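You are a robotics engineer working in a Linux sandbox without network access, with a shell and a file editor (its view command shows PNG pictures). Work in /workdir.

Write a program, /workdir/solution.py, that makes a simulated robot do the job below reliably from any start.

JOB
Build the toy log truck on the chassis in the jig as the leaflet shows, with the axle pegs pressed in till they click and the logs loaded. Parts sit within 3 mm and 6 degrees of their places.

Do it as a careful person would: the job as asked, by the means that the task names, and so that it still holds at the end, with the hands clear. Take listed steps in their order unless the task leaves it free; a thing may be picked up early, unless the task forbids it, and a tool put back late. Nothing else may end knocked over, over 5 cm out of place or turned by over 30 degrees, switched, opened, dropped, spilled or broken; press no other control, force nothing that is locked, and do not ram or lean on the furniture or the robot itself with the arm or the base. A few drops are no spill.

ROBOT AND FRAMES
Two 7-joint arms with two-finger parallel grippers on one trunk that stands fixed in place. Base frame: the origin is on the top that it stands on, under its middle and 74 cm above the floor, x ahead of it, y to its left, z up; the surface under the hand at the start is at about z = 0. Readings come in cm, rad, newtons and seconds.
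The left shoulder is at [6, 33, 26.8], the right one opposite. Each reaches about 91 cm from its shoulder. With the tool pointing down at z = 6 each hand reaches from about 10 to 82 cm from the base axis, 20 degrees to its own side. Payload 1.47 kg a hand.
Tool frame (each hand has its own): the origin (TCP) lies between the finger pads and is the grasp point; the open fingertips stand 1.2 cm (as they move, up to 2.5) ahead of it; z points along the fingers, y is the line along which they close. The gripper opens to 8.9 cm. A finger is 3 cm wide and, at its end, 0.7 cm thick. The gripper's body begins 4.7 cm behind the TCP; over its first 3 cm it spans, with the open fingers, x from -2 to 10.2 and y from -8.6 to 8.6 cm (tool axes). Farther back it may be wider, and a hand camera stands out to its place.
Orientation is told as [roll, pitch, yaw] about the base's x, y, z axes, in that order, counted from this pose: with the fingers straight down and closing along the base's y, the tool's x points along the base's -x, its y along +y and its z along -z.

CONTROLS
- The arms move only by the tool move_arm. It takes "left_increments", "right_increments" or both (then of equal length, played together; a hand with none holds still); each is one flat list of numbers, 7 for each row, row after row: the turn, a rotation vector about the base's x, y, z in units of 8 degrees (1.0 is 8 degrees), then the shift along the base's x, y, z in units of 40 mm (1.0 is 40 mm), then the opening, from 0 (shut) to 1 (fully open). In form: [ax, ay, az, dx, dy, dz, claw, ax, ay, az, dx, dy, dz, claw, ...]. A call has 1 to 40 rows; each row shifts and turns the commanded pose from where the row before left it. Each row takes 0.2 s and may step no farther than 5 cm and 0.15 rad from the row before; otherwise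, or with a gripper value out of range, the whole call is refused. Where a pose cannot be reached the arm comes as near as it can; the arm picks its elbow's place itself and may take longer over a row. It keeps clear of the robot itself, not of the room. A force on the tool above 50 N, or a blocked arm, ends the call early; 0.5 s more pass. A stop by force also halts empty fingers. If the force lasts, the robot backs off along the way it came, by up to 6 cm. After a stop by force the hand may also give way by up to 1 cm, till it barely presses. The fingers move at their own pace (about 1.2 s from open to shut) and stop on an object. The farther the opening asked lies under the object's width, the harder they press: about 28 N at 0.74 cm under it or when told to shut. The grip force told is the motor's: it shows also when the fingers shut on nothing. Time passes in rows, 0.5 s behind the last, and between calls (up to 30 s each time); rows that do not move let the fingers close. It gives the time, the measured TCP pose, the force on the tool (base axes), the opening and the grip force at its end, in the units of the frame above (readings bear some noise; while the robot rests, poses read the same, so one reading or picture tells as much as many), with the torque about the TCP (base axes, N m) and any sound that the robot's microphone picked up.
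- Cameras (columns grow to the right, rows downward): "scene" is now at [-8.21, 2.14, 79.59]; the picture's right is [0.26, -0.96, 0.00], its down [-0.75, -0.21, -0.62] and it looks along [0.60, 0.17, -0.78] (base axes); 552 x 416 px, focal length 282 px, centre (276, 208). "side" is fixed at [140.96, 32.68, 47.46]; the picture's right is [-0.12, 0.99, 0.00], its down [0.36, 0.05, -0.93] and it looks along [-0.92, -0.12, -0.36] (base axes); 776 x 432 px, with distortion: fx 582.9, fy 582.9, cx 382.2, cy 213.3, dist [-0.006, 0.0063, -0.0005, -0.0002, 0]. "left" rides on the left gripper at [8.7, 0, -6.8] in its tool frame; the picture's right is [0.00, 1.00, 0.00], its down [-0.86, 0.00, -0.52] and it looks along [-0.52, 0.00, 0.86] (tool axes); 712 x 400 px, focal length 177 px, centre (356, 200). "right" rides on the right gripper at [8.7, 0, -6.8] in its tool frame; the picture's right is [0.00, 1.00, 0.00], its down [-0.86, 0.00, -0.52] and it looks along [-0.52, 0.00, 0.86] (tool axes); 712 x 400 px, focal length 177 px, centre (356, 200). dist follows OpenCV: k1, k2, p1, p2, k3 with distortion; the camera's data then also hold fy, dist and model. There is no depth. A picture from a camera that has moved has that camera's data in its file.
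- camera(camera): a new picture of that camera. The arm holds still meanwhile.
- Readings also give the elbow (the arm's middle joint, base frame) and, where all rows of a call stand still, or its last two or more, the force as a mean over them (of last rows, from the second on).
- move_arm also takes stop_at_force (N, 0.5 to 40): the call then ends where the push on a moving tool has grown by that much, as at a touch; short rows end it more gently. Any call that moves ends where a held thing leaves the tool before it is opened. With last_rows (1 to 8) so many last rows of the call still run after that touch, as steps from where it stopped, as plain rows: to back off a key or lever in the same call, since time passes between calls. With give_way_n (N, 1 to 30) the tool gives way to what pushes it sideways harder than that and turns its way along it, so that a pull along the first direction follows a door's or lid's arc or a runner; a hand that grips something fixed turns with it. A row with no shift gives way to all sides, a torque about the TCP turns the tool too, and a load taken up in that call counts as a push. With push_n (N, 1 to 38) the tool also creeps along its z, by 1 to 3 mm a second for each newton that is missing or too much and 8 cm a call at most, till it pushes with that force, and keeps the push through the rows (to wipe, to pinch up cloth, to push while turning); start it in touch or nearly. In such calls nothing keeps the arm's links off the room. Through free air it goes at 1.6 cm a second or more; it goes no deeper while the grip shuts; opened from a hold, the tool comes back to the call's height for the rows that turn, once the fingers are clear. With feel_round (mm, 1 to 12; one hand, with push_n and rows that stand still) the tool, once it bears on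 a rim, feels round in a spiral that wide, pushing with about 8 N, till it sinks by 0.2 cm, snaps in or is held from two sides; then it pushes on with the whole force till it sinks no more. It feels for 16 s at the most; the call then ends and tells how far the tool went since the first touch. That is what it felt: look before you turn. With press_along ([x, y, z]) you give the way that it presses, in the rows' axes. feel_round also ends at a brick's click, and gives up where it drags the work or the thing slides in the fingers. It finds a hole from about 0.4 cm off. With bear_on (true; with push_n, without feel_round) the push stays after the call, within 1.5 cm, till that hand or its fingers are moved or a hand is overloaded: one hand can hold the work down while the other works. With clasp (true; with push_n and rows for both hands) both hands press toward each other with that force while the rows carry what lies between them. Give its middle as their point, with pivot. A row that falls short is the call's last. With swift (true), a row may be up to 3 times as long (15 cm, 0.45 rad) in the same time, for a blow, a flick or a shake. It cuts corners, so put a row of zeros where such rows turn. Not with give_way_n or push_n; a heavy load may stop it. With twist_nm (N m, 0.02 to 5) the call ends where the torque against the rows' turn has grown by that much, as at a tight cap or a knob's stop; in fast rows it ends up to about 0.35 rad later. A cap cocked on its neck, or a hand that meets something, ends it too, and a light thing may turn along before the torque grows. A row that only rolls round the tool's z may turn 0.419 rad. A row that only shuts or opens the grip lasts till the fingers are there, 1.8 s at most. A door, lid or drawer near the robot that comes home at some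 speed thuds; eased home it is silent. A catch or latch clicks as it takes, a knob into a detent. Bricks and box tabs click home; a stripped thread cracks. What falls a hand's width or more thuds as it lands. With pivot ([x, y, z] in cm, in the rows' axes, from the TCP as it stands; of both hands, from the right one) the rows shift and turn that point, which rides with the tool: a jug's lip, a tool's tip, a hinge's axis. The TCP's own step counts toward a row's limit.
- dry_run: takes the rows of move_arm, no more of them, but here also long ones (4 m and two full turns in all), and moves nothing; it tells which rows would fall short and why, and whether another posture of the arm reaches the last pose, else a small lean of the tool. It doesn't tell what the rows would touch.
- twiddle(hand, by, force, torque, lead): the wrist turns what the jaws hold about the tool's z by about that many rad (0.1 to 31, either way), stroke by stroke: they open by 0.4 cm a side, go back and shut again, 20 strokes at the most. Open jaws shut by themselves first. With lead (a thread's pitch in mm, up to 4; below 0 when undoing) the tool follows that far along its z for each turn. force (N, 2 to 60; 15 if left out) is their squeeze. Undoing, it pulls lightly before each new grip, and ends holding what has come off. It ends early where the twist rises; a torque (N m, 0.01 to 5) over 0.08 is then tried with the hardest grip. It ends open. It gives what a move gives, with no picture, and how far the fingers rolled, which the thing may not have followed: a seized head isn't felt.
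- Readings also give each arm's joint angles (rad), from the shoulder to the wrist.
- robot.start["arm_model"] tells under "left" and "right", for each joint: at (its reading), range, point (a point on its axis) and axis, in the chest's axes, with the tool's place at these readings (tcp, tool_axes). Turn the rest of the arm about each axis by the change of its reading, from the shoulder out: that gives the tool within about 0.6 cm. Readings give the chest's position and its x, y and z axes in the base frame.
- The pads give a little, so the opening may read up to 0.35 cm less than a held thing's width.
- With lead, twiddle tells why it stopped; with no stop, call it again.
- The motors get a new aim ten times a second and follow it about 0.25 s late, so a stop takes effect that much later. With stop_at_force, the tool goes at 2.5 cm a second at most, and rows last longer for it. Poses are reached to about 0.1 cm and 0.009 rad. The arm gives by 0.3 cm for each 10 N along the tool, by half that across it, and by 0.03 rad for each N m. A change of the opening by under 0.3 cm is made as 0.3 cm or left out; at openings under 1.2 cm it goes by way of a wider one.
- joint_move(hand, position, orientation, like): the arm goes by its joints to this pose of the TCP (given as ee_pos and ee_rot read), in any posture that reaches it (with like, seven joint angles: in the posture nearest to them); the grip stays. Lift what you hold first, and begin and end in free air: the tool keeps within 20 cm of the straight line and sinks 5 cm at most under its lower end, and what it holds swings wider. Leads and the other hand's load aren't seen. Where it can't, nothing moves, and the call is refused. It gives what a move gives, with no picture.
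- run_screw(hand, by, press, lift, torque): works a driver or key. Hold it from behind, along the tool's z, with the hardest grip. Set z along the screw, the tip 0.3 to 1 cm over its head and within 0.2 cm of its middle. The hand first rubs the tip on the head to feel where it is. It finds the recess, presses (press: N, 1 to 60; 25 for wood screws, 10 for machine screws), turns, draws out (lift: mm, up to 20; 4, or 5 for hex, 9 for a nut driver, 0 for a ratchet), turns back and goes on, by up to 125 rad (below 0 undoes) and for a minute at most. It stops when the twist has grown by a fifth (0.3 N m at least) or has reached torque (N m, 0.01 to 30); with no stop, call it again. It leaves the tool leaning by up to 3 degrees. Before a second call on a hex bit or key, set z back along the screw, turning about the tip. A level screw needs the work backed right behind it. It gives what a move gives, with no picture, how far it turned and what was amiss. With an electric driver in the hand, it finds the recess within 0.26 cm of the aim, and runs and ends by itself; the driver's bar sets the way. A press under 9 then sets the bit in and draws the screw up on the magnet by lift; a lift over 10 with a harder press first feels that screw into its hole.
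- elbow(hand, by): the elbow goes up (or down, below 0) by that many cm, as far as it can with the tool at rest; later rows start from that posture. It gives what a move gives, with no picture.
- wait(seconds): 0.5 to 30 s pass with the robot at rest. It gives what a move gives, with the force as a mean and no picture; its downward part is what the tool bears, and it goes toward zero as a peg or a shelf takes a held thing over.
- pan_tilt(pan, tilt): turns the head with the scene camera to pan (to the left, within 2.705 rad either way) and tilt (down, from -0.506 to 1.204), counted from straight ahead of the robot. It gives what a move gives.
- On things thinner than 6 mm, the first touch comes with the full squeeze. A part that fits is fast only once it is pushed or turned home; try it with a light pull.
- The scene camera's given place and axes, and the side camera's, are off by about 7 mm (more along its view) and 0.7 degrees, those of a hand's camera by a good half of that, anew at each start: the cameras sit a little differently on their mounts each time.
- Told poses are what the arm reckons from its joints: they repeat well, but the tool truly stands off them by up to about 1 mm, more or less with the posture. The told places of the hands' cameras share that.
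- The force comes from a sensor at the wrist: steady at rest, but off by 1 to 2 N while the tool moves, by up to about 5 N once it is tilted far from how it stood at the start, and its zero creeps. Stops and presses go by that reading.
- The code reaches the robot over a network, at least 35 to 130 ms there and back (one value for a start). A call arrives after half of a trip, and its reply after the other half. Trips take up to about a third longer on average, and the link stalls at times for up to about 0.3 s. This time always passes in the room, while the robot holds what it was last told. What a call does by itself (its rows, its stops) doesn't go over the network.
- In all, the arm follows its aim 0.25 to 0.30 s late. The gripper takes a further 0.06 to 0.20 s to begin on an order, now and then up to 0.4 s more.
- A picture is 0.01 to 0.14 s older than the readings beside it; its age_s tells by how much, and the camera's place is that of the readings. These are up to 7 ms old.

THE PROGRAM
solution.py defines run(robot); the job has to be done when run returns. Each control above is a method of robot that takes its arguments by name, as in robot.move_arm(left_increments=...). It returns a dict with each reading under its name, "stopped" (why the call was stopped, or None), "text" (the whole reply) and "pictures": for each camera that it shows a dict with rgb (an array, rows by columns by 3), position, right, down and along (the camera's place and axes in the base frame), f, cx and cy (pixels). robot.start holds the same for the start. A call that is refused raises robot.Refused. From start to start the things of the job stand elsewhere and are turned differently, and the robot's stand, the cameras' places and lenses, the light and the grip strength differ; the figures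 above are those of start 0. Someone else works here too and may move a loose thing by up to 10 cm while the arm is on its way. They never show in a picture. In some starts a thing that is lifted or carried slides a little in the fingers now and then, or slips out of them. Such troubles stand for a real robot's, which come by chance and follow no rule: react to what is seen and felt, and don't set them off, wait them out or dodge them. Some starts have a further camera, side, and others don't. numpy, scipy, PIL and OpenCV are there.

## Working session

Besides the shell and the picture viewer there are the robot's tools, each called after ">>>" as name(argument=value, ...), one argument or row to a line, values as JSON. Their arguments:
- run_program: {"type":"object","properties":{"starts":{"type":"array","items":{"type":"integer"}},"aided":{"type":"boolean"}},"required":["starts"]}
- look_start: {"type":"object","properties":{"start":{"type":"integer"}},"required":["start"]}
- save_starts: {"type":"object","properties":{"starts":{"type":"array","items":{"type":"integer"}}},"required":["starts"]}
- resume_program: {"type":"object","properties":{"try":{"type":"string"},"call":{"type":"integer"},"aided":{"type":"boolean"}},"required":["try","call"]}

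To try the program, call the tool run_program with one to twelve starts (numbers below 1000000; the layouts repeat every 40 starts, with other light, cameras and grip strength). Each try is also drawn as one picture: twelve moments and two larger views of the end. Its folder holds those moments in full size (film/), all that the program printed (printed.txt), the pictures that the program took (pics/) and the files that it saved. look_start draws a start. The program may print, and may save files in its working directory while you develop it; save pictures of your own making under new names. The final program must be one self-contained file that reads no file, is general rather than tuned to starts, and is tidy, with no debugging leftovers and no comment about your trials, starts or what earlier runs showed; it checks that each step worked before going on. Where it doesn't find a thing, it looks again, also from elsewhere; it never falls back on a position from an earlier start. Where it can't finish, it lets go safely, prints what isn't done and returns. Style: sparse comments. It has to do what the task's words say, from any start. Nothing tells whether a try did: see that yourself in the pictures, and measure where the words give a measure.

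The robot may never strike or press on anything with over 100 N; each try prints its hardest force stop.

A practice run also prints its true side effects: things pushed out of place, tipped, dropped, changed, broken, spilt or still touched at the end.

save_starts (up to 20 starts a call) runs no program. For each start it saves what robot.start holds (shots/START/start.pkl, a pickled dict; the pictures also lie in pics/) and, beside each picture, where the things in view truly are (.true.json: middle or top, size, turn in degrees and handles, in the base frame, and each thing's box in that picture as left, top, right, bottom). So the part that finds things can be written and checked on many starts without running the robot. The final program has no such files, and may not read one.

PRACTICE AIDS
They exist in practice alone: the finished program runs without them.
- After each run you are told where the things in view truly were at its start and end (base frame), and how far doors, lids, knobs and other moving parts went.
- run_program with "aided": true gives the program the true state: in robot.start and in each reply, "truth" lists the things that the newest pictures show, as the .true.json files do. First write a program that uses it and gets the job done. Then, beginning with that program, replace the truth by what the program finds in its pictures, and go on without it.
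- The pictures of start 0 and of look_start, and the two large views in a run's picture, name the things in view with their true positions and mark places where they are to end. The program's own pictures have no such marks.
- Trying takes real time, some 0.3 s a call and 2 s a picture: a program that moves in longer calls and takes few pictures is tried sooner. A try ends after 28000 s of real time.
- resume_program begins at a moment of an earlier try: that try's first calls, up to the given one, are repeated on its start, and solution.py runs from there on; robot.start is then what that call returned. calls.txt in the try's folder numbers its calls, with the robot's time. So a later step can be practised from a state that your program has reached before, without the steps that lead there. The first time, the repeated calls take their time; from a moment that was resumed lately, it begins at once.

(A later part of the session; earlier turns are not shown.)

>>> run_program(
  starts=[260,261,262,263,264,265,266,267,268,269,270,271],
)

```text
start 260: the program ran to its end; ended at 568 s after 390 calls; force stops 0; side effects: none; picture: runs/046_start260/film.png
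truly, at the start (base frame, cm): log truck cab middle [82.9, 18.4, 3.5], turned -147.0 degrees; walnut truck wheel middle [59.7, 15.9, 3.9], turned 45.0 degrees; walnut truck wheel middle [34.3, 41.3, 3.9], turned 45.0 degrees; walnut truck wheel middle [54.1, 10.2, 3.9], turned 45.0 degrees; walnut truck wheel middle [28.6, 35.7, 3.9], turned 45.0 degrees; red stake middle [65.1, 10.6, 4.3], turned 135.0 degrees; red stake middle [61.2, 6.7, 4.3], turned 135.0 degrees; red stake middle [68.9, 6.7, 4.3], turned 135.0 degrees; red stake middle [65.1, 2.8, 4.3], turned 135.0 degrees; oak toy log middle [24.1, 41.7, 2.5], turned 135.0 degrees; oak toy log middle [20.2, 45.6, 2.5], turned 135.0 degrees; oak toy log middle [32.2, 54.0, 2.5], turned 135.0 degrees; headed axle peg middle [67.8, 24.1, 3.2], turned -136.0 degrees; headed axle peg middle [42.5, 49.4, 3.2], turned -135.0 degrees; headed axle peg middle [64.2, 20.6, 3.2], turned -136.0 degrees; headed axle peg middle [39.0, 45.9, 3.2], turned -135.0 degrees
truly, at the end (base frame, cm): log truck cab middle [51.4, 32.9, 8.1], turned 135.0 degrees; walnut truck wheel middle [54.9, 30.1, 3.9], turned -135.0 degrees; walnut truck wheel middle [48.5, 36.5, 3.9], turned -135.0 degrees; walnut truck wheel middle [45.8, 21.0, 3.9], turned 45.0 degrees; walnut truck wheel middle [39.4, 27.5, 3.9], turned 45.0 degrees; red stake middle [44.2, 30.0, 6.8], turned 150.0 degrees; red stake middle [38.5, 24.4, 6.8], turned 150.0 degrees; red stake middle [48.5, 25.8, 6.8], turned 180.0 degrees; red stake middle [42.8, 20.1, 6.8], turned 150.0 degrees; oak toy log middle [42.5, 26.1, 6.3], turned 134.0 degrees; oak toy log middle [43.4, 25.0, 8.0], turned 135.0 degrees; oak toy log middle [44.4, 24.1, 6.3], turned 135.0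 degrees; headed axle peg middle [54.7, 30.3, 3.9], turned -135.0 degrees; headed axle peg middle [48.8, 36.2, 3.9], turned -134.0 degrees; headed axle peg middle [45.5, 21.3, 3.9], turned -135.0 degrees; headed axle peg middle [39.7, 27.2, 3.9], turned -135.0 degrees
The truck is built.

start 261: the program ran to its end; ended at 602 s after 436 calls; force stops 0; side effects: none; picture: runs/046_start261/film.png
truly, at the start (base frame, cm): log truck cab middle [90.2, 12.3, 3.9], turned 21.0 degrees; walnut truck wheel middle [66.8, 15.9, 3.9], turned 45.0 degrees; walnut truck wheel middle [41.3, 41.3, 3.9], turned 45.0 degrees; walnut truck wheel middle [61.1, 10.2, 3.9], turned 45.0 degrees; walnut truck wheel middle [35.7, 35.7, 3.9], turned 45.0 degrees; red stake middle [72.1, 10.6, 4.3], turned 135.0 degrees; red stake middle [68.2, 6.7, 4.3], turned 135.0 degrees; red stake middle [76.0, 6.7, 4.3], turned 135.0 degrees; red stake middle [72.1, 2.8, 4.3], turned 135.0 degrees; oak toy log middle [31.2, 41.7, 2.5], turned 135.0 degrees; oak toy log middle [27.3, 45.6, 2.5], turned 135.0 degrees; oak toy log middle [39.3, 54.0, 2.5], turned 135.0 degrees; headed axle peg middle [74.9, 24.1, 3.2], turned -136.0 degrees; headed axle peg middle [49.6, 49.4, 3.2], turned -135.0 degrees; headed axle peg middle [71.3, 20.6, 3.2], turned -136.0 degrees; headed axle peg middle [46.1, 45.9, 3.2], turned -135.0 degrees
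truly, at the end (base frame, cm): log truck cab middle [58.4, 33.0, 8.1], turned 135.0 degrees; walnut truck wheel middle [62.0, 30.1, 3.9], turned -135.0 degrees; walnut truck wheel middle [55.5, 36.5, 3.9], turned -135.0 degrees; walnut truck wheel middle [53.0, 21.0, 3.9], turned 45.0 degrees; walnut truck wheel middle [46.5, 27.5, 3.9], turned 45.0 degrees; red stake middle [51.2, 30.2, 6.8], turned 165.0 degrees; red stake middle [45.5, 24.5, 6.8], turned 150.0 degrees; red stake middle [55.6, 25.8, 6.8], turned 150.0 degrees; red stake middle [49.9, 20.2, 6.8], turned 165.0 degrees; oak toy log middle [51.4, 24.2, 6.3], turned 135.0 degrees; oak toy log middle [49.6, 26.2, 6.3], turned 135.0 degrees; oak toy log middle [50.5, 25.2, 8.0], turned 135.0 degrees; headed axle peg middle [61.7, 30.4, 3.9], turned -135.0 degrees; headed axle peg middle [55.9, 36.2, 3.9], turned -135.0 degrees; headed axle peg middle [52.7, 21.3, 3.9], turned -135.0 degrees; headed axle peg middle [46.8, 27.2, 3.9], turned -135.0 degrees
The truck is built.

start 262: the program ran to its end; ended at 779 s after 507 calls; force stops 0; side effects: none; picture: runs/046_start262/film.png
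truly, at the start (base frame, cm): log truck cab middle [85.4, 7.7, 4.3], turned -60.0 degrees; walnut truck wheel middle [66.8, 8.8, 3.9], turned 45.0 degrees; walnut truck wheel middle [41.3, 34.2, 3.9], turned 45.0 degrees; walnut truck wheel middle [61.1, 3.1, 3.9], turned 45.0 degrees; walnut truck wheel middle [35.7, 28.6, 3.9], turned 45.0 degrees; red stake middle [72.1, 3.5, 4.3], turned 135.0 degrees; red stake middle [68.2, -0.4, 4.3], turned 135.0 degrees; red stake middle [76.0, -0.4, 4.3], turned 135.0 degrees; red stake middle [72.1, -4.3, 4.3], turned 135.0 degrees; oak toy log middle [31.2, 34.6, 2.5], turned 135.0 degrees; oak toy log middle [27.3, 38.5, 2.5], turned 135.0 degrees; oak toy log middle [39.3, 47.0, 2.5], turned 135.0 degrees; headed axle peg middle [74.9, 17.0, 3.2], turned -136.0 degrees; headed axle peg middle [49.6, 42.3, 3.2], turned -135.0 degrees; headed axle peg middle [71.3, 13.5, 3.2], turned -136.0 degrees; headed axle peg middle [46.1, 38.8, 3.2], turned -135.0 degrees
truly, at the end (base frame, cm): log truck cab middle [58.4, 25.9, 8.1], turned 135.0 degrees; walnut truck wheel middle [62.0, 23.0, 3.9], turned -134.0 degrees; walnut truck wheel middle [55.5, 29.4, 3.9], turned -135.0 degrees; walnut truck wheel middle [52.9, 13.9, 3.9], turned 45.0 degrees; walnut truck wheel middle [46.5, 20.4, 3.9], turned 45.0 degrees; red stake middle [51.2, 23.0, 6.8], turned 166.0 degrees; red stake middle [45.6, 17.3, 6.8], turned 165.0 degrees; red stake middle [55.6, 18.7, 6.8], turned -165.0 degrees; red stake middle [49.9, 13.0, 6.8], turned 150.0 degrees; oak toy log middle [51.6, 17.0, 6.3], turned 135.0 degrees; oak toy log middle [49.7, 18.8, 6.3], turned -45.0 degrees; oak toy log middle [50.5, 17.8, 8.1], turned 135.0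 degrees; headed axle peg middle [61.7, 23.3, 3.9], turned -135.0 degrees; headed axle peg middle [55.8, 29.1, 3.9], turned -135.0 degrees; headed axle peg middle [52.7, 14.2, 3.9], turned -135.0 degrees; headed axle peg middle [46.8, 20.1, 3.9], turned -133.0 degrees
Setback: the cab is not where it was
Setback: the log slipped out of the fingers
The truck is built.

start 263: the program ran to its end; ended at 635 s after 466 calls; force stops 0; side effects: none; picture: runs/046_start263/film.png
truly, at the start (base frame, cm): log truck cab middle [88.2, 9.5, 3.7], turned -35.0 degrees; walnut truck wheel middle [66.8, 15.9, 3.9], turned 45.0 degrees; walnut truck wheel middle [41.3, 41.3, 3.9], turned 45.0 degrees; walnut truck wheel middle [61.1, 10.2, 3.9], turned 45.0 degrees; walnut truck wheel middle [35.7, 35.7, 3.9], turned 45.0 degrees; red stake middle [72.1, 10.6, 4.3], turned 135.0 degrees; red stake middle [68.2, 6.7, 4.3], turned 135.0 degrees; red stake middle [76.0, 6.7, 4.3], turned 135.0 degrees; red stake middle [72.1, 2.8, 4.3], turned 135.0 degrees; oak toy log middle [31.2, 41.7, 2.5], turned 135.0 degrees; oak toy log middle [27.3, 45.6, 2.5], turned 135.0 degrees; oak toy log middle [39.3, 54.0, 2.5], turned 135.0 degrees; headed axle peg middle [74.9, 24.1, 3.2], turned -135.0 degrees; headed axle peg middle [49.6, 49.4, 3.2], turned -135.0 degrees; headed axle peg middle [71.3, 20.6, 3.2], turned -135.0 degrees; headed axle peg middle [46.1, 45.9, 3.2], turned -135.0 degrees
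truly, at the end (base frame, cm): log truck cab middle [58.4, 32.9, 8.1], turned 136.0 degrees; walnut truck wheel middle [62.0, 30.1, 3.9], turned -135.0 degrees; walnut truck wheel middle [55.5, 36.5, 3.9], turned -135.0 degrees; walnut truck wheel middle [52.9, 21.0, 3.9], turned 45.0 degrees; walnut truck wheel middle [46.5, 27.5, 3.9], turned 45.0 degrees; red stake middle [51.1, 30.1, 6.8], turned 165.0 degrees; red stake middle [45.5, 24.5, 6.8], turned 150.0 degrees; red stake middle [55.6, 25.7, 6.8], turned 150.0 degrees; red stake middle [50.0, 20.0, 6.8], turned 166.0 degrees; oak toy log middle [51.6, 24.0, 6.3], turned 135.0 degrees; oak toy log middle [49.4, 26.0, 6.3], turned 135.0 degrees; oak toy log middle [50.5, 25.0, 7.9], turned 135.0 degrees; headed axle peg middle [61.7, 30.4, 3.9], turned -135.0 degrees; headed axle peg middle [55.8, 36.2, 3.9], turned -135.0 degrees; headed axle peg middle [52.6, 21.3, 3.9], turned -134.0 degrees; headed axle peg middle [46.8, 27.1, 3.9], turned -135.0 degrees
The truck is built.

start 264: the program ran to its end; ended at 670 s after 428 calls; force stops 0; side effects: none; picture: runs/046_start264/film.png
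truly, at the start (base frame, cm): log truck cab middle [78.5, -1.8, 4.3], turned -10.0 degrees; walnut truck wheel middle [59.7, 1.7, 3.9], turned 45.0 degrees; walnut truck wheel middle [34.4, 27.3, 3.9], turned -135.0 degrees; walnut truck wheel middle [54.1, -3.9, 3.9], turned 45.0 degrees; walnut truck wheel middle [28.6, 21.5, 3.9], turned 45.0 degrees; red stake middle [65.1, -3.5, 4.3], turned 135.0 degrees; red stake middle [61.2, -7.4, 4.3], turned 135.0 degrees; red stake middle [69.0, -7.4, 4.3], turned 135.0 degrees; red stake middle [65.1, -11.3, 4.3], turned 135.0 degrees; oak toy log middle [24.1, 27.5, 2.5], turned 135.0 degrees; oak toy log middle [20.2, 31.4, 2.5], turned 135.0 degrees; oak toy log middle [32.2, 39.9, 2.5], turned 135.0 degrees; headed axle peg middle [67.8, 10.0, 3.2], turned -135.0 degrees; headed axle peg middle [42.5, 35.3, 3.2], turned -138.0 degrees; headed axle peg middle [64.3, 6.4, 3.2], turned -135.0 degrees; headed axle peg middle [39.0, 31.7, 3.2], turned 47.0 degrees
truly, at the end (base frame, cm): log truck cab middle [51.4, 18.8, 8.1], turned 136.0 degrees; walnut truck wheel middle [55.0, 15.9, 3.9], turned -135.0 degrees; walnut truck wheel middle [48.5, 22.4, 3.9], turned -135.0 degrees; walnut truck wheel middle [45.9, 6.9, 3.9], turned 45.0 degrees; walnut truck wheel middle [39.5, 13.3, 3.9], turned 47.0 degrees; red stake middle [44.1, 15.9, 6.8], turned 165.0 degrees; red stake middle [38.5, 10.3, 6.8], turned 106.0 degrees; red stake middle [48.5, 11.6, 6.8], turned 165.0 degrees; red stake middle [42.9, 5.9, 6.8], turned 150.0 degrees; oak toy log middle [42.5, 11.9, 6.3], turned -45.0 degrees; oak toy log middle [43.5, 11.0, 8.0], turned -45.0 degrees; oak toy log middle [44.5, 10.1, 6.3], turned 135.0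 degrees; headed axle peg middle [54.7, 16.2, 3.9], turned -134.0 degrees; headed axle peg middle [48.8, 22.1, 3.9], turned -135.0 degrees; headed axle peg middle [45.6, 7.2, 3.9], turned -134.0 degrees; headed axle peg middle [39.8, 13.0, 3.9], turned 45.0 degrees
The truck is built.

start 265: the program ran to its end; ended at 617 s after 437 calls; force stops 0; side effects: none; picture: runs/046_start265/film.png
truly, at the start (base frame, cm): log truck cab middle [50.3, -20.4, 4.3], turned -112.0 degrees; walnut truck wheel middle [59.7, -5.4, 3.9], turned 45.0 degrees; walnut truck wheel middle [34.3, 20.1, 3.9], turned 45.0 degrees; walnut truck wheel middle [54.0, -11.0, 3.9], turned 45.0 degrees; walnut truck wheel middle [28.6, 14.4, 3.9], turned 45.0 degrees; red stake middle [65.1, -10.6, 4.3], turned 135.0 degrees; red stake middle [61.2, -14.5, 4.3], turned 135.0 degrees; red stake middle [68.9, -14.5, 4.3], turned 135.0 degrees; red stake middle [65.0, -18.4, 4.3], turned 135.0 degrees; oak toy log middle [24.1, 20.5, 2.5], turned 135.0 degrees; oak toy log middle [20.2, 24.3, 2.5], turned 135.0 degrees; oak toy log middle [32.2, 32.8, 2.5], turned 135.0 degrees; headed axle peg middle [67.8, 2.9, 3.2], turned -136.0 degrees; headed axle peg middle [42.5, 28.2, 3.2], turned -135.0 degrees; headed axle peg middle [64.2, -0.6, 3.2], turned -136.0 degrees; headed axle peg middle [39.0, 24.6, 3.2], turned -135.0 degrees
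truly, at the end (base frame, cm): log truck cab middle [51.3, 11.7, 8.1], turned 135.0 degrees; walnut truck wheel middle [55.0, 8.9, 3.9], turned -135.0 degrees; walnut truck wheel middle [48.5, 15.3, 3.9], turned -135.0 degrees; walnut truck wheel middle [45.9, -0.2, 3.9], turned 46.0 degrees; walnut truck wheel middle [39.5, 6.2, 3.9], turned 49.0 degrees; red stake middle [44.2, 8.9, 6.8], turned 150.0 degrees; red stake middle [38.5, 3.2, 6.8], turned 120.0 degrees; red stake middle [48.5, 4.5, 6.8], turned 180.0 degrees; red stake middle [42.9, -1.1, 6.8], turned 90.0 degrees; oak toy log middle [42.5, 4.8, 6.3], turned 135.0 degrees; oak toy log middle [43.4, 3.9, 8.1], turned -45.0 degrees; oak toy log middle [44.4, 3.0, 6.3], turned 135.0 degrees; headed axle peg middle [54.6, 9.2, 3.9], turned -134.0 degrees; headed axle peg middle [48.7, 15.0, 3.9], turned -135.0 degrees; headed axle peg middle [45.6, 0.1, 3.9], turned -134.0 degrees; headed axle peg middle [39.7, 5.9, 3.9], turned -135.0 degrees
Setback: the cab slipped out of the fingers
The truck is built.

start 266: the program ran to its end; ended at 549 s after 404 calls; force stops 0; side effects: none; picture: runs/046_start266/film.png
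truly, at the start (base frame, cm): log truck cab middle [87.0, 9.2, 4.3], turned 98.0 degrees; walnut truck wheel middle [66.8, 8.8, 3.9], turned 45.0 degrees; walnut truck wheel middle [41.3, 34.2, 3.9], turned 45.0 degrees; walnut truck wheel middle [61.1, 3.1, 3.9], turned 45.0 degrees; walnut truck wheel middle [35.7, 28.6, 3.9], turned 45.0 degrees; red stake middle [72.1, 3.5, 4.3], turned 135.0 degrees; red stake middle [68.2, -0.4, 4.3], turned 135.0 degrees; red stake middle [76.0, -0.4, 4.3], turned 135.0 degrees; red stake middle [72.1, -4.3, 4.3], turned 135.0 degrees; oak toy log middle [31.2, 34.6, 2.5], turned 135.0 degrees; oak toy log middle [27.3, 38.5, 2.5], turned 135.0 degrees; oak toy log middle [39.3, 47.0, 2.5], turned 135.0 degrees; headed axle peg middle [74.9, 17.0, 3.2], turned -136.0 degrees; headed axle peg middle [49.6, 42.3, 3.2], turned -135.0 degrees; headed axle peg middle [71.3, 13.5, 3.2], turned -136.0 degrees; headed axle peg middle [46.1, 38.8, 3.2], turned -135.0 degrees
truly, at the end (base frame, cm): log truck cab middle [58.4, 25.9, 8.1], turned 135.0 degrees; walnut truck wheel middle [62.0, 23.0, 3.9], turned -135.0 degrees; walnut truck wheel middle [55.5, 29.4, 3.9], turned -135.0 degrees; walnut truck wheel middle [52.9, 13.9, 3.9], turned 45.0 degrees; walnut truck wheel middle [46.5, 20.4, 3.9], turned 45.0 degrees; red stake middle [51.2, 23.0, 6.8], turned 165.0 degrees; red stake middle [45.5, 17.4, 6.8], turned 165.0 degrees; red stake middle [55.5, 18.7, 6.8], turned -165.0 degrees; red stake middle [49.8, 13.1, 6.8], turned 120.0 degrees; oak toy log middle [51.4, 17.2, 6.3], turned 135.0 degrees; oak toy log middle [49.7, 19.1, 6.3], turned 135.0 degrees; oak toy log middle [50.5, 18.1, 8.1], turned 135.0 degrees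; headed axle peg middle [61.6, 23.3, 3.9], turned -135.0 degrees; headed axle peg middle [55.8, 29.1, 3.9], turned -135.0 degrees; headed axle peg middle [52.6, 14.2, 3.9], turned -135.0 degrees; headed axle peg middle [46.8, 20.1, 3.9], turned -135.0 degrees
The truck is built.

start 267: the program ran to its end; ended at 612 s after 444 calls; force stops 0; side effects: none; picture: runs/046_start267/film.png
truly, at the start (base frame, cm): log truck cab middle [64.2, -27.0, 4.0], turned 102.0 degrees; walnut truck wheel middle [59.7, -5.4, 3.9], turned 45.0 degrees; walnut truck wheel middle [34.3, 20.1, 3.9], turned 45.0 degrees; walnut truck wheel middle [54.0, -11.0, 3.9], turned 45.0 degrees; walnut truck wheel middle [28.6, 14.4, 3.9], turned 45.0 degrees; red stake middle [65.1, -10.6, 4.3], turned 135.0 degrees; red stake middle [61.2, -14.5, 4.3], turned 135.0 degrees; red stake middle [68.9, -14.5, 4.3], turned 135.0 degrees; red stake middle [65.0, -18.4, 4.3], turned 135.0 degrees; oak toy log middle [24.1, 20.5, 2.5], turned 135.0 degrees; oak toy log middle [20.2, 24.3, 2.5], turned 135.0 degrees; oak toy log middle [32.2, 32.8, 2.5], turned 135.0 degrees; headed axle peg middle [67.8, 2.9, 3.2], turned -136.0 degrees; headed axle peg middle [42.5, 28.2, 3.2], turned -135.0 degrees; headed axle peg middle [64.2, -0.6, 3.2], turned -136.0 degrees; headed axle peg middle [39.0, 24.6, 3.2], turned -135.0 degrees
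truly, at the end (base frame, cm): log truck cab middle [51.3, 11.7, 8.1], turned 136.0 degrees; walnut truck wheel middle [54.9, 8.9, 3.9], turned -135.0 degrees; walnut truck wheel middle [48.5, 15.3, 3.9], turned -135.0 degrees; walnut truck wheel middle [45.9, -0.2, 3.9], turned 45.0 degrees; walnut truck wheel middle [39.4, 6.3, 3.9], turned 45.0 degrees; red stake middle [44.2, 8.7, 6.8], turned 150.0 degrees; red stake middle [38.6, 3.1, 6.8], turned 120.0 degrees; red stake middle [48.4, 4.5, 6.8], turned -180.0 degrees; red stake middle [42.8, -1.2, 6.8], turned 90.0 degrees; oak toy log middle [42.7, 4.8, 6.3], turned 135.0 degrees; oak toy log middle [43.6, 3.9, 8.1], turned -45.0 degrees; oak toy log middle [44.4, 3.0, 6.3], turned 135.0 degrees; headed axle peg middle [54.6, 9.1, 3.9], turned -135.0 degrees; headed axle peg middle [48.8, 14.9, 3.9], turned -135.0 degrees; headed axle peg middle [45.5, 0.1, 3.9], turned -134.0 degrees; headed axle peg middle [39.7, 5.9, 3.9], turned -135.0 degrees
The truck is built.

start 268: the program ran to its end; ended at 600 s after 425 calls; force stops 0; side effects: none; picture: runs/046_start268/film.png
truly, at the start (base frame, cm): log truck cab middle [85.0, 8.7, 4.3], turned -155.0 degrees; walnut truck wheel middle [66.8, 8.8, 3.9], turned 45.0 degrees; walnut truck wheel middle [41.3, 34.2, 3.9], turned 45.0 degrees; walnut truck wheel middle [61.1, 3.1, 3.9], turned 45.0 degrees; walnut truck wheel middle [35.7, 28.6, 3.9], turned 45.0 degrees; red stake middle [72.1, 3.5, 4.3], turned 135.0 degrees; red stake middle [68.2, -0.4, 4.3], turned 135.0 degrees; red stake middle [76.0, -0.4, 4.3], turned 135.0 degrees; red stake middle [72.1, -4.2, 4.3], turned 135.0 degrees; oak toy log middle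 [31.2, 34.6, 2.5], turned 135.0 degrees; oak toy log middle [27.3, 38.5, 2.5], turned 135.0 degrees; oak toy log middle [39.3, 47.0, 2.5], turned 135.0 degrees; headed axle peg middle [74.9, 17.1, 3.2], turned -136.0 degrees; headed axle peg middle [49.6, 42.3, 3.2], turned -135.0 degrees; headed axle peg middle [71.3, 13.5, 3.2], turned -136.0 degrees; headed axle peg middle [46.1, 38.8, 3.2], turned -135.0 degrees
truly, at the end (base frame, cm): log truck cab middle [58.4, 25.9, 8.1], turned 135.0 degrees; walnut truck wheel middle [62.0, 23.0, 3.9], turned -134.0 degrees; walnut truck wheel middle [55.5, 29.5, 3.9], turned -135.0 degrees; walnut truck wheel middle [52.9, 14.0, 3.9], turned 45.0 degrees; walnut truck wheel middle [46.5, 20.4, 3.9], turned 45.0 degrees; red stake middle [51.2, 23.0, 6.8], turned 165.0 degrees; red stake middle [45.5, 17.4, 6.8], turned 165.0 degrees; red stake middle [55.5, 18.7, 6.8], turned -166.0 degrees; red stake middle [49.9, 13.1, 6.8], turned 150.0 degrees; oak toy log middle [51.5, 17.0, 6.3], turned 135.0 degrees; oak toy log middle [49.6, 19.0, 6.3], turned 135.0 degrees; oak toy log middle [50.5, 18.0, 8.0], turned 135.0 degrees; headed axle peg middle [61.6, 23.3, 3.9], turned -135.0 degrees; headed axle peg middle [55.8, 29.1, 3.9], turned -135.0 degrees; headed axle peg middle [52.6, 14.3, 3.9], turned -135.0 degrees; headed axle peg middle [46.7, 20.1, 3.9], turned -135.0 degrees
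The truck is built.

start 269: the program ran to its end; ended at 555 s after 407 calls; force stops 0; side effects: none; picture: runs/046_start269/film.png
truly, at the start (base frame, cm): log truck cab middle [62.6, -2.4, 4.3], turned 8.0 degrees; walnut truck wheel middle [66.8, 15.9, 3.9], turned 45.0 degrees; walnut truck wheel middle [41.3, 41.3, 3.9], turned 45.0 degrees; walnut truck wheel middle [61.1, 10.2, 3.9], turned 45.0 degrees; walnut truck wheel middle [35.7, 35.7, 3.9], turned 45.0 degrees; red stake middle [72.1, 10.6, 4.3], turned 135.0 degrees; red stake middle [68.2, 6.7, 4.3], turned 135.0 degrees; red stake middle [76.0, 6.7, 4.3], turned 135.0 degrees; red stake middle [72.1, 2.8, 4.3], turned 135.0 degrees; oak toy log middle [31.2, 41.7, 2.5], turned 135.0 degrees; oak toy log middle [27.3, 45.6, 2.5], turned 135.0 degrees; oak toy log middle [39.3, 54.0, 2.5], turned 135.0 degrees; headed axle peg middle [74.9, 24.1, 3.2], turned -136.0 degrees; headed axle peg middle [49.6, 49.4, 3.2], turned -135.0 degrees; headed axle peg middle [71.3, 20.6, 3.2], turned -136.0 degrees; headed axle peg middle [46.1, 45.9, 3.2], turned -135.0 degrees
truly, at the end (base frame, cm): log truck cab middle [58.5, 33.0, 8.1], turned 136.0 degrees; walnut truck wheel middle [62.0, 30.1, 3.9], turned -135.0 degrees; walnut truck wheel middle [55.6, 36.5, 3.9], turned -135.0 degrees; walnut truck wheel middle [52.9, 21.0, 3.9], turned 45.0 degrees; walnut truck wheel middle [46.5, 27.4, 3.9], turned 46.0 degrees; red stake middle [51.3, 30.1, 6.8], turned 165.0 degrees; red stake middle [45.7, 24.4, 6.8], turned 150.0 degrees; red stake middle [55.6, 25.8, 6.8], turned 150.0 degrees; red stake middle [50.0, 20.1, 6.8], turned 165.0 degrees; oak toy log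 middle [51.4, 24.1, 6.3], turned 135.0 degrees; oak toy log middle [49.7, 25.9, 6.3], turned 135.0 degrees; oak toy log middle [50.6, 25.0, 8.1], turned 135.0 degrees; headed axle peg middle [61.7, 30.4, 3.9], turned -135.0 degrees; headed axle peg middle [55.9, 36.2, 3.9], turned -135.0 degrees; headed axle peg middle [52.7, 21.4, 3.9], turned -135.0 degrees; headed axle peg middle [46.9, 27.1, 3.9], turned -135.0 degrees
The truck is built.

start 270: the program ran to its end; ended at 625 s after 453 calls; force stops 0; side effects: none; picture: runs/046_start270/film.png
truly, at the start (base frame, cm): log truck cab middle [89.0, 19.1, 3.7], turned 127.0 degrees; walnut truck wheel middle [66.8, 15.9, 3.9], turned 45.0 degrees; walnut truck wheel middle [41.3, 41.3, 3.9], turned 45.0 degrees; walnut truck wheel middle [61.1, 10.2, 3.9], turned 45.0 degrees; walnut truck wheel middle [35.7, 35.7, 3.9], turned 45.0 degrees; red stake middle [72.1, 10.6, 4.3], turned 135.0 degrees; red stake middle [68.2, 6.7, 4.3], turned 135.0 degrees; red stake middle [76.0, 6.7, 4.3], turned 135.0 degrees; red stake middle [72.1, 2.8, 4.3], turned 135.0 degrees; oak toy log middle [31.2, 41.7, 2.5], turned 135.0 degrees; oak toy log middle [27.3, 45.6, 2.5], turned 135.0 degrees; oak toy log middle [39.3, 54.0, 2.5], turned 135.0 degrees; headed axle peg middle [74.9, 24.1, 3.2], turned -136.0 degrees; headed axle peg middle [49.6, 49.4, 3.2], turned -135.0 degrees; headed axle peg middle [71.3, 20.6, 3.2], turned -136.0 degrees; headed axle peg middle [46.1, 45.9, 3.2], turned -135.0 degrees
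truly, at the end (base frame, cm): log truck cab middle [58.4, 32.9, 8.1], turned 135.0 degrees; walnut truck wheel middle [62.0, 30.1, 3.9], turned -135.0 degrees; walnut truck wheel middle [55.6, 36.5, 3.9], turned -135.0 degrees; walnut truck wheel middle [52.9, 21.0, 3.9], turned 45.0 degrees; walnut truck wheel middle [46.5, 27.4, 3.9], turned 49.0 degrees; red stake middle [51.3, 30.1, 6.8], turned 164.0 degrees; red stake middle [45.6, 24.4, 6.8], turned 150.0 degrees; red stake middle [55.6, 25.8, 6.8], turned 150.0 degrees; red stake middle [49.9, 20.1, 6.8], turned 165.0 degrees; oak toy log middle [51.5, 24.1, 6.3], turned 135.0 degrees; oak toy log middle [49.7, 25.9, 6.3], turned 135.0 degrees; oak toy log middle [50.6, 25.0, 8.1], turned 135.0 degrees; headed axle peg middle [61.7, 30.4, 3.9], turned -135.0 degrees; headed axle peg middle [55.8, 36.2, 3.9], turned -135.0 degrees; headed axle peg middle [52.7, 21.3, 3.9], turned -134.0 degrees; headed axle peg middle [46.8, 27.1, 3.9], turned -135.0 degrees
The truck is built.

start 271: the program ran to its end; ended at 709 s after 486 calls; force stops 0; side effects: none; picture: runs/046_start271/film.png
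truly, at the start (base frame, cm): log truck cab middle [70.4, 24.7, 4.3], turned 170.0 degrees; walnut truck wheel middle [66.8, 8.8, 3.9], turned 45.0 degrees; walnut truck wheel middle [41.3, 34.2, 3.9], turned 45.0 degrees; walnut truck wheel middle [61.1, 3.1, 3.9], turned 45.0 degrees; walnut truck wheel middle [35.7, 28.6, 3.9], turned 45.0 degrees; red stake middle [72.1, 3.5, 4.3], turned 135.0 degrees; red stake middle [68.2, -0.4, 4.3], turned 135.0 degrees; red stake middle [76.0, -0.4, 4.3], turned 135.0 degrees; red stake middle [72.1, -4.2, 4.3], turned 135.0 degrees; oak toy log middle [31.2, 34.6, 2.5], turned 135.0 degrees; oak toy log middle [27.3, 38.5, 2.5], turned 135.0 degrees; oak toy log middle [39.3, 47.0, 2.5], turned 135.0 degrees; headed axle peg middle [74.9, 17.1, 3.2], turned -136.0 degrees; headed axle peg middle [49.6, 42.3, 3.2], turned -135.0 degrees; headed axle peg middle [71.3, 13.5, 3.2], turned -136.0 degrees; headed axle peg middle [46.1, 38.8, 3.2], turned -135.0 degrees
truly, at the end (base frame, cm): log truck cab middle [58.4, 25.9, 8.1], turned 134.0 degrees; walnut truck wheel middle [62.0, 23.0, 3.9], turned 43.0 degrees; walnut truck wheel middle [55.6, 29.5, 3.9], turned -135.0 degrees; walnut truck wheel middle [52.9, 14.0, 3.9], turned 41.0 degrees; walnut truck wheel middle [46.5, 20.4, 3.9], turned 45.0 degrees; red stake middle [49.7, 13.1, 6.8], turned 150.0 degrees; red stake middle [51.2, 23.0, 6.8], turned 165.0 degrees; red stake middle [55.5, 18.7, 6.8], turned -166.0 degrees; red stake middle [45.5, 17.4, 6.8], turned 164.0 degrees; oak toy log middle [51.4, 17.1, 6.3], turned 135.0 degrees; oak toy log middle [49.5, 19.0, 6.3], turned 135.0 degrees; oak toy log middle [50.5, 18.1, 8.1], turned 135.0 degrees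; headed axle peg middle [61.6, 23.3, 3.9], turned -135.0 degrees; headed axle peg middle [55.9, 29.1, 3.9], turned -135.0 degrees; headed axle peg middle [52.5, 14.3, 3.9], turned -135.0 degrees; headed axle peg middle [46.8, 20.1, 3.9], turned -135.0 degrees
Setback: the stake slipped out of the fingers
The truck is built.
```

```bash
cd /workdir && md5sum solution.py fin/solution.py
ls runs | tail -4
```

```text
4fa12fea1be2e1ff0fee9ebf24baec32  solution.py
4fa12fea1be2e1ff0fee9ebf24baec32  fin/solution.py
046_start268
046_start269
046_start270
046_start271
```

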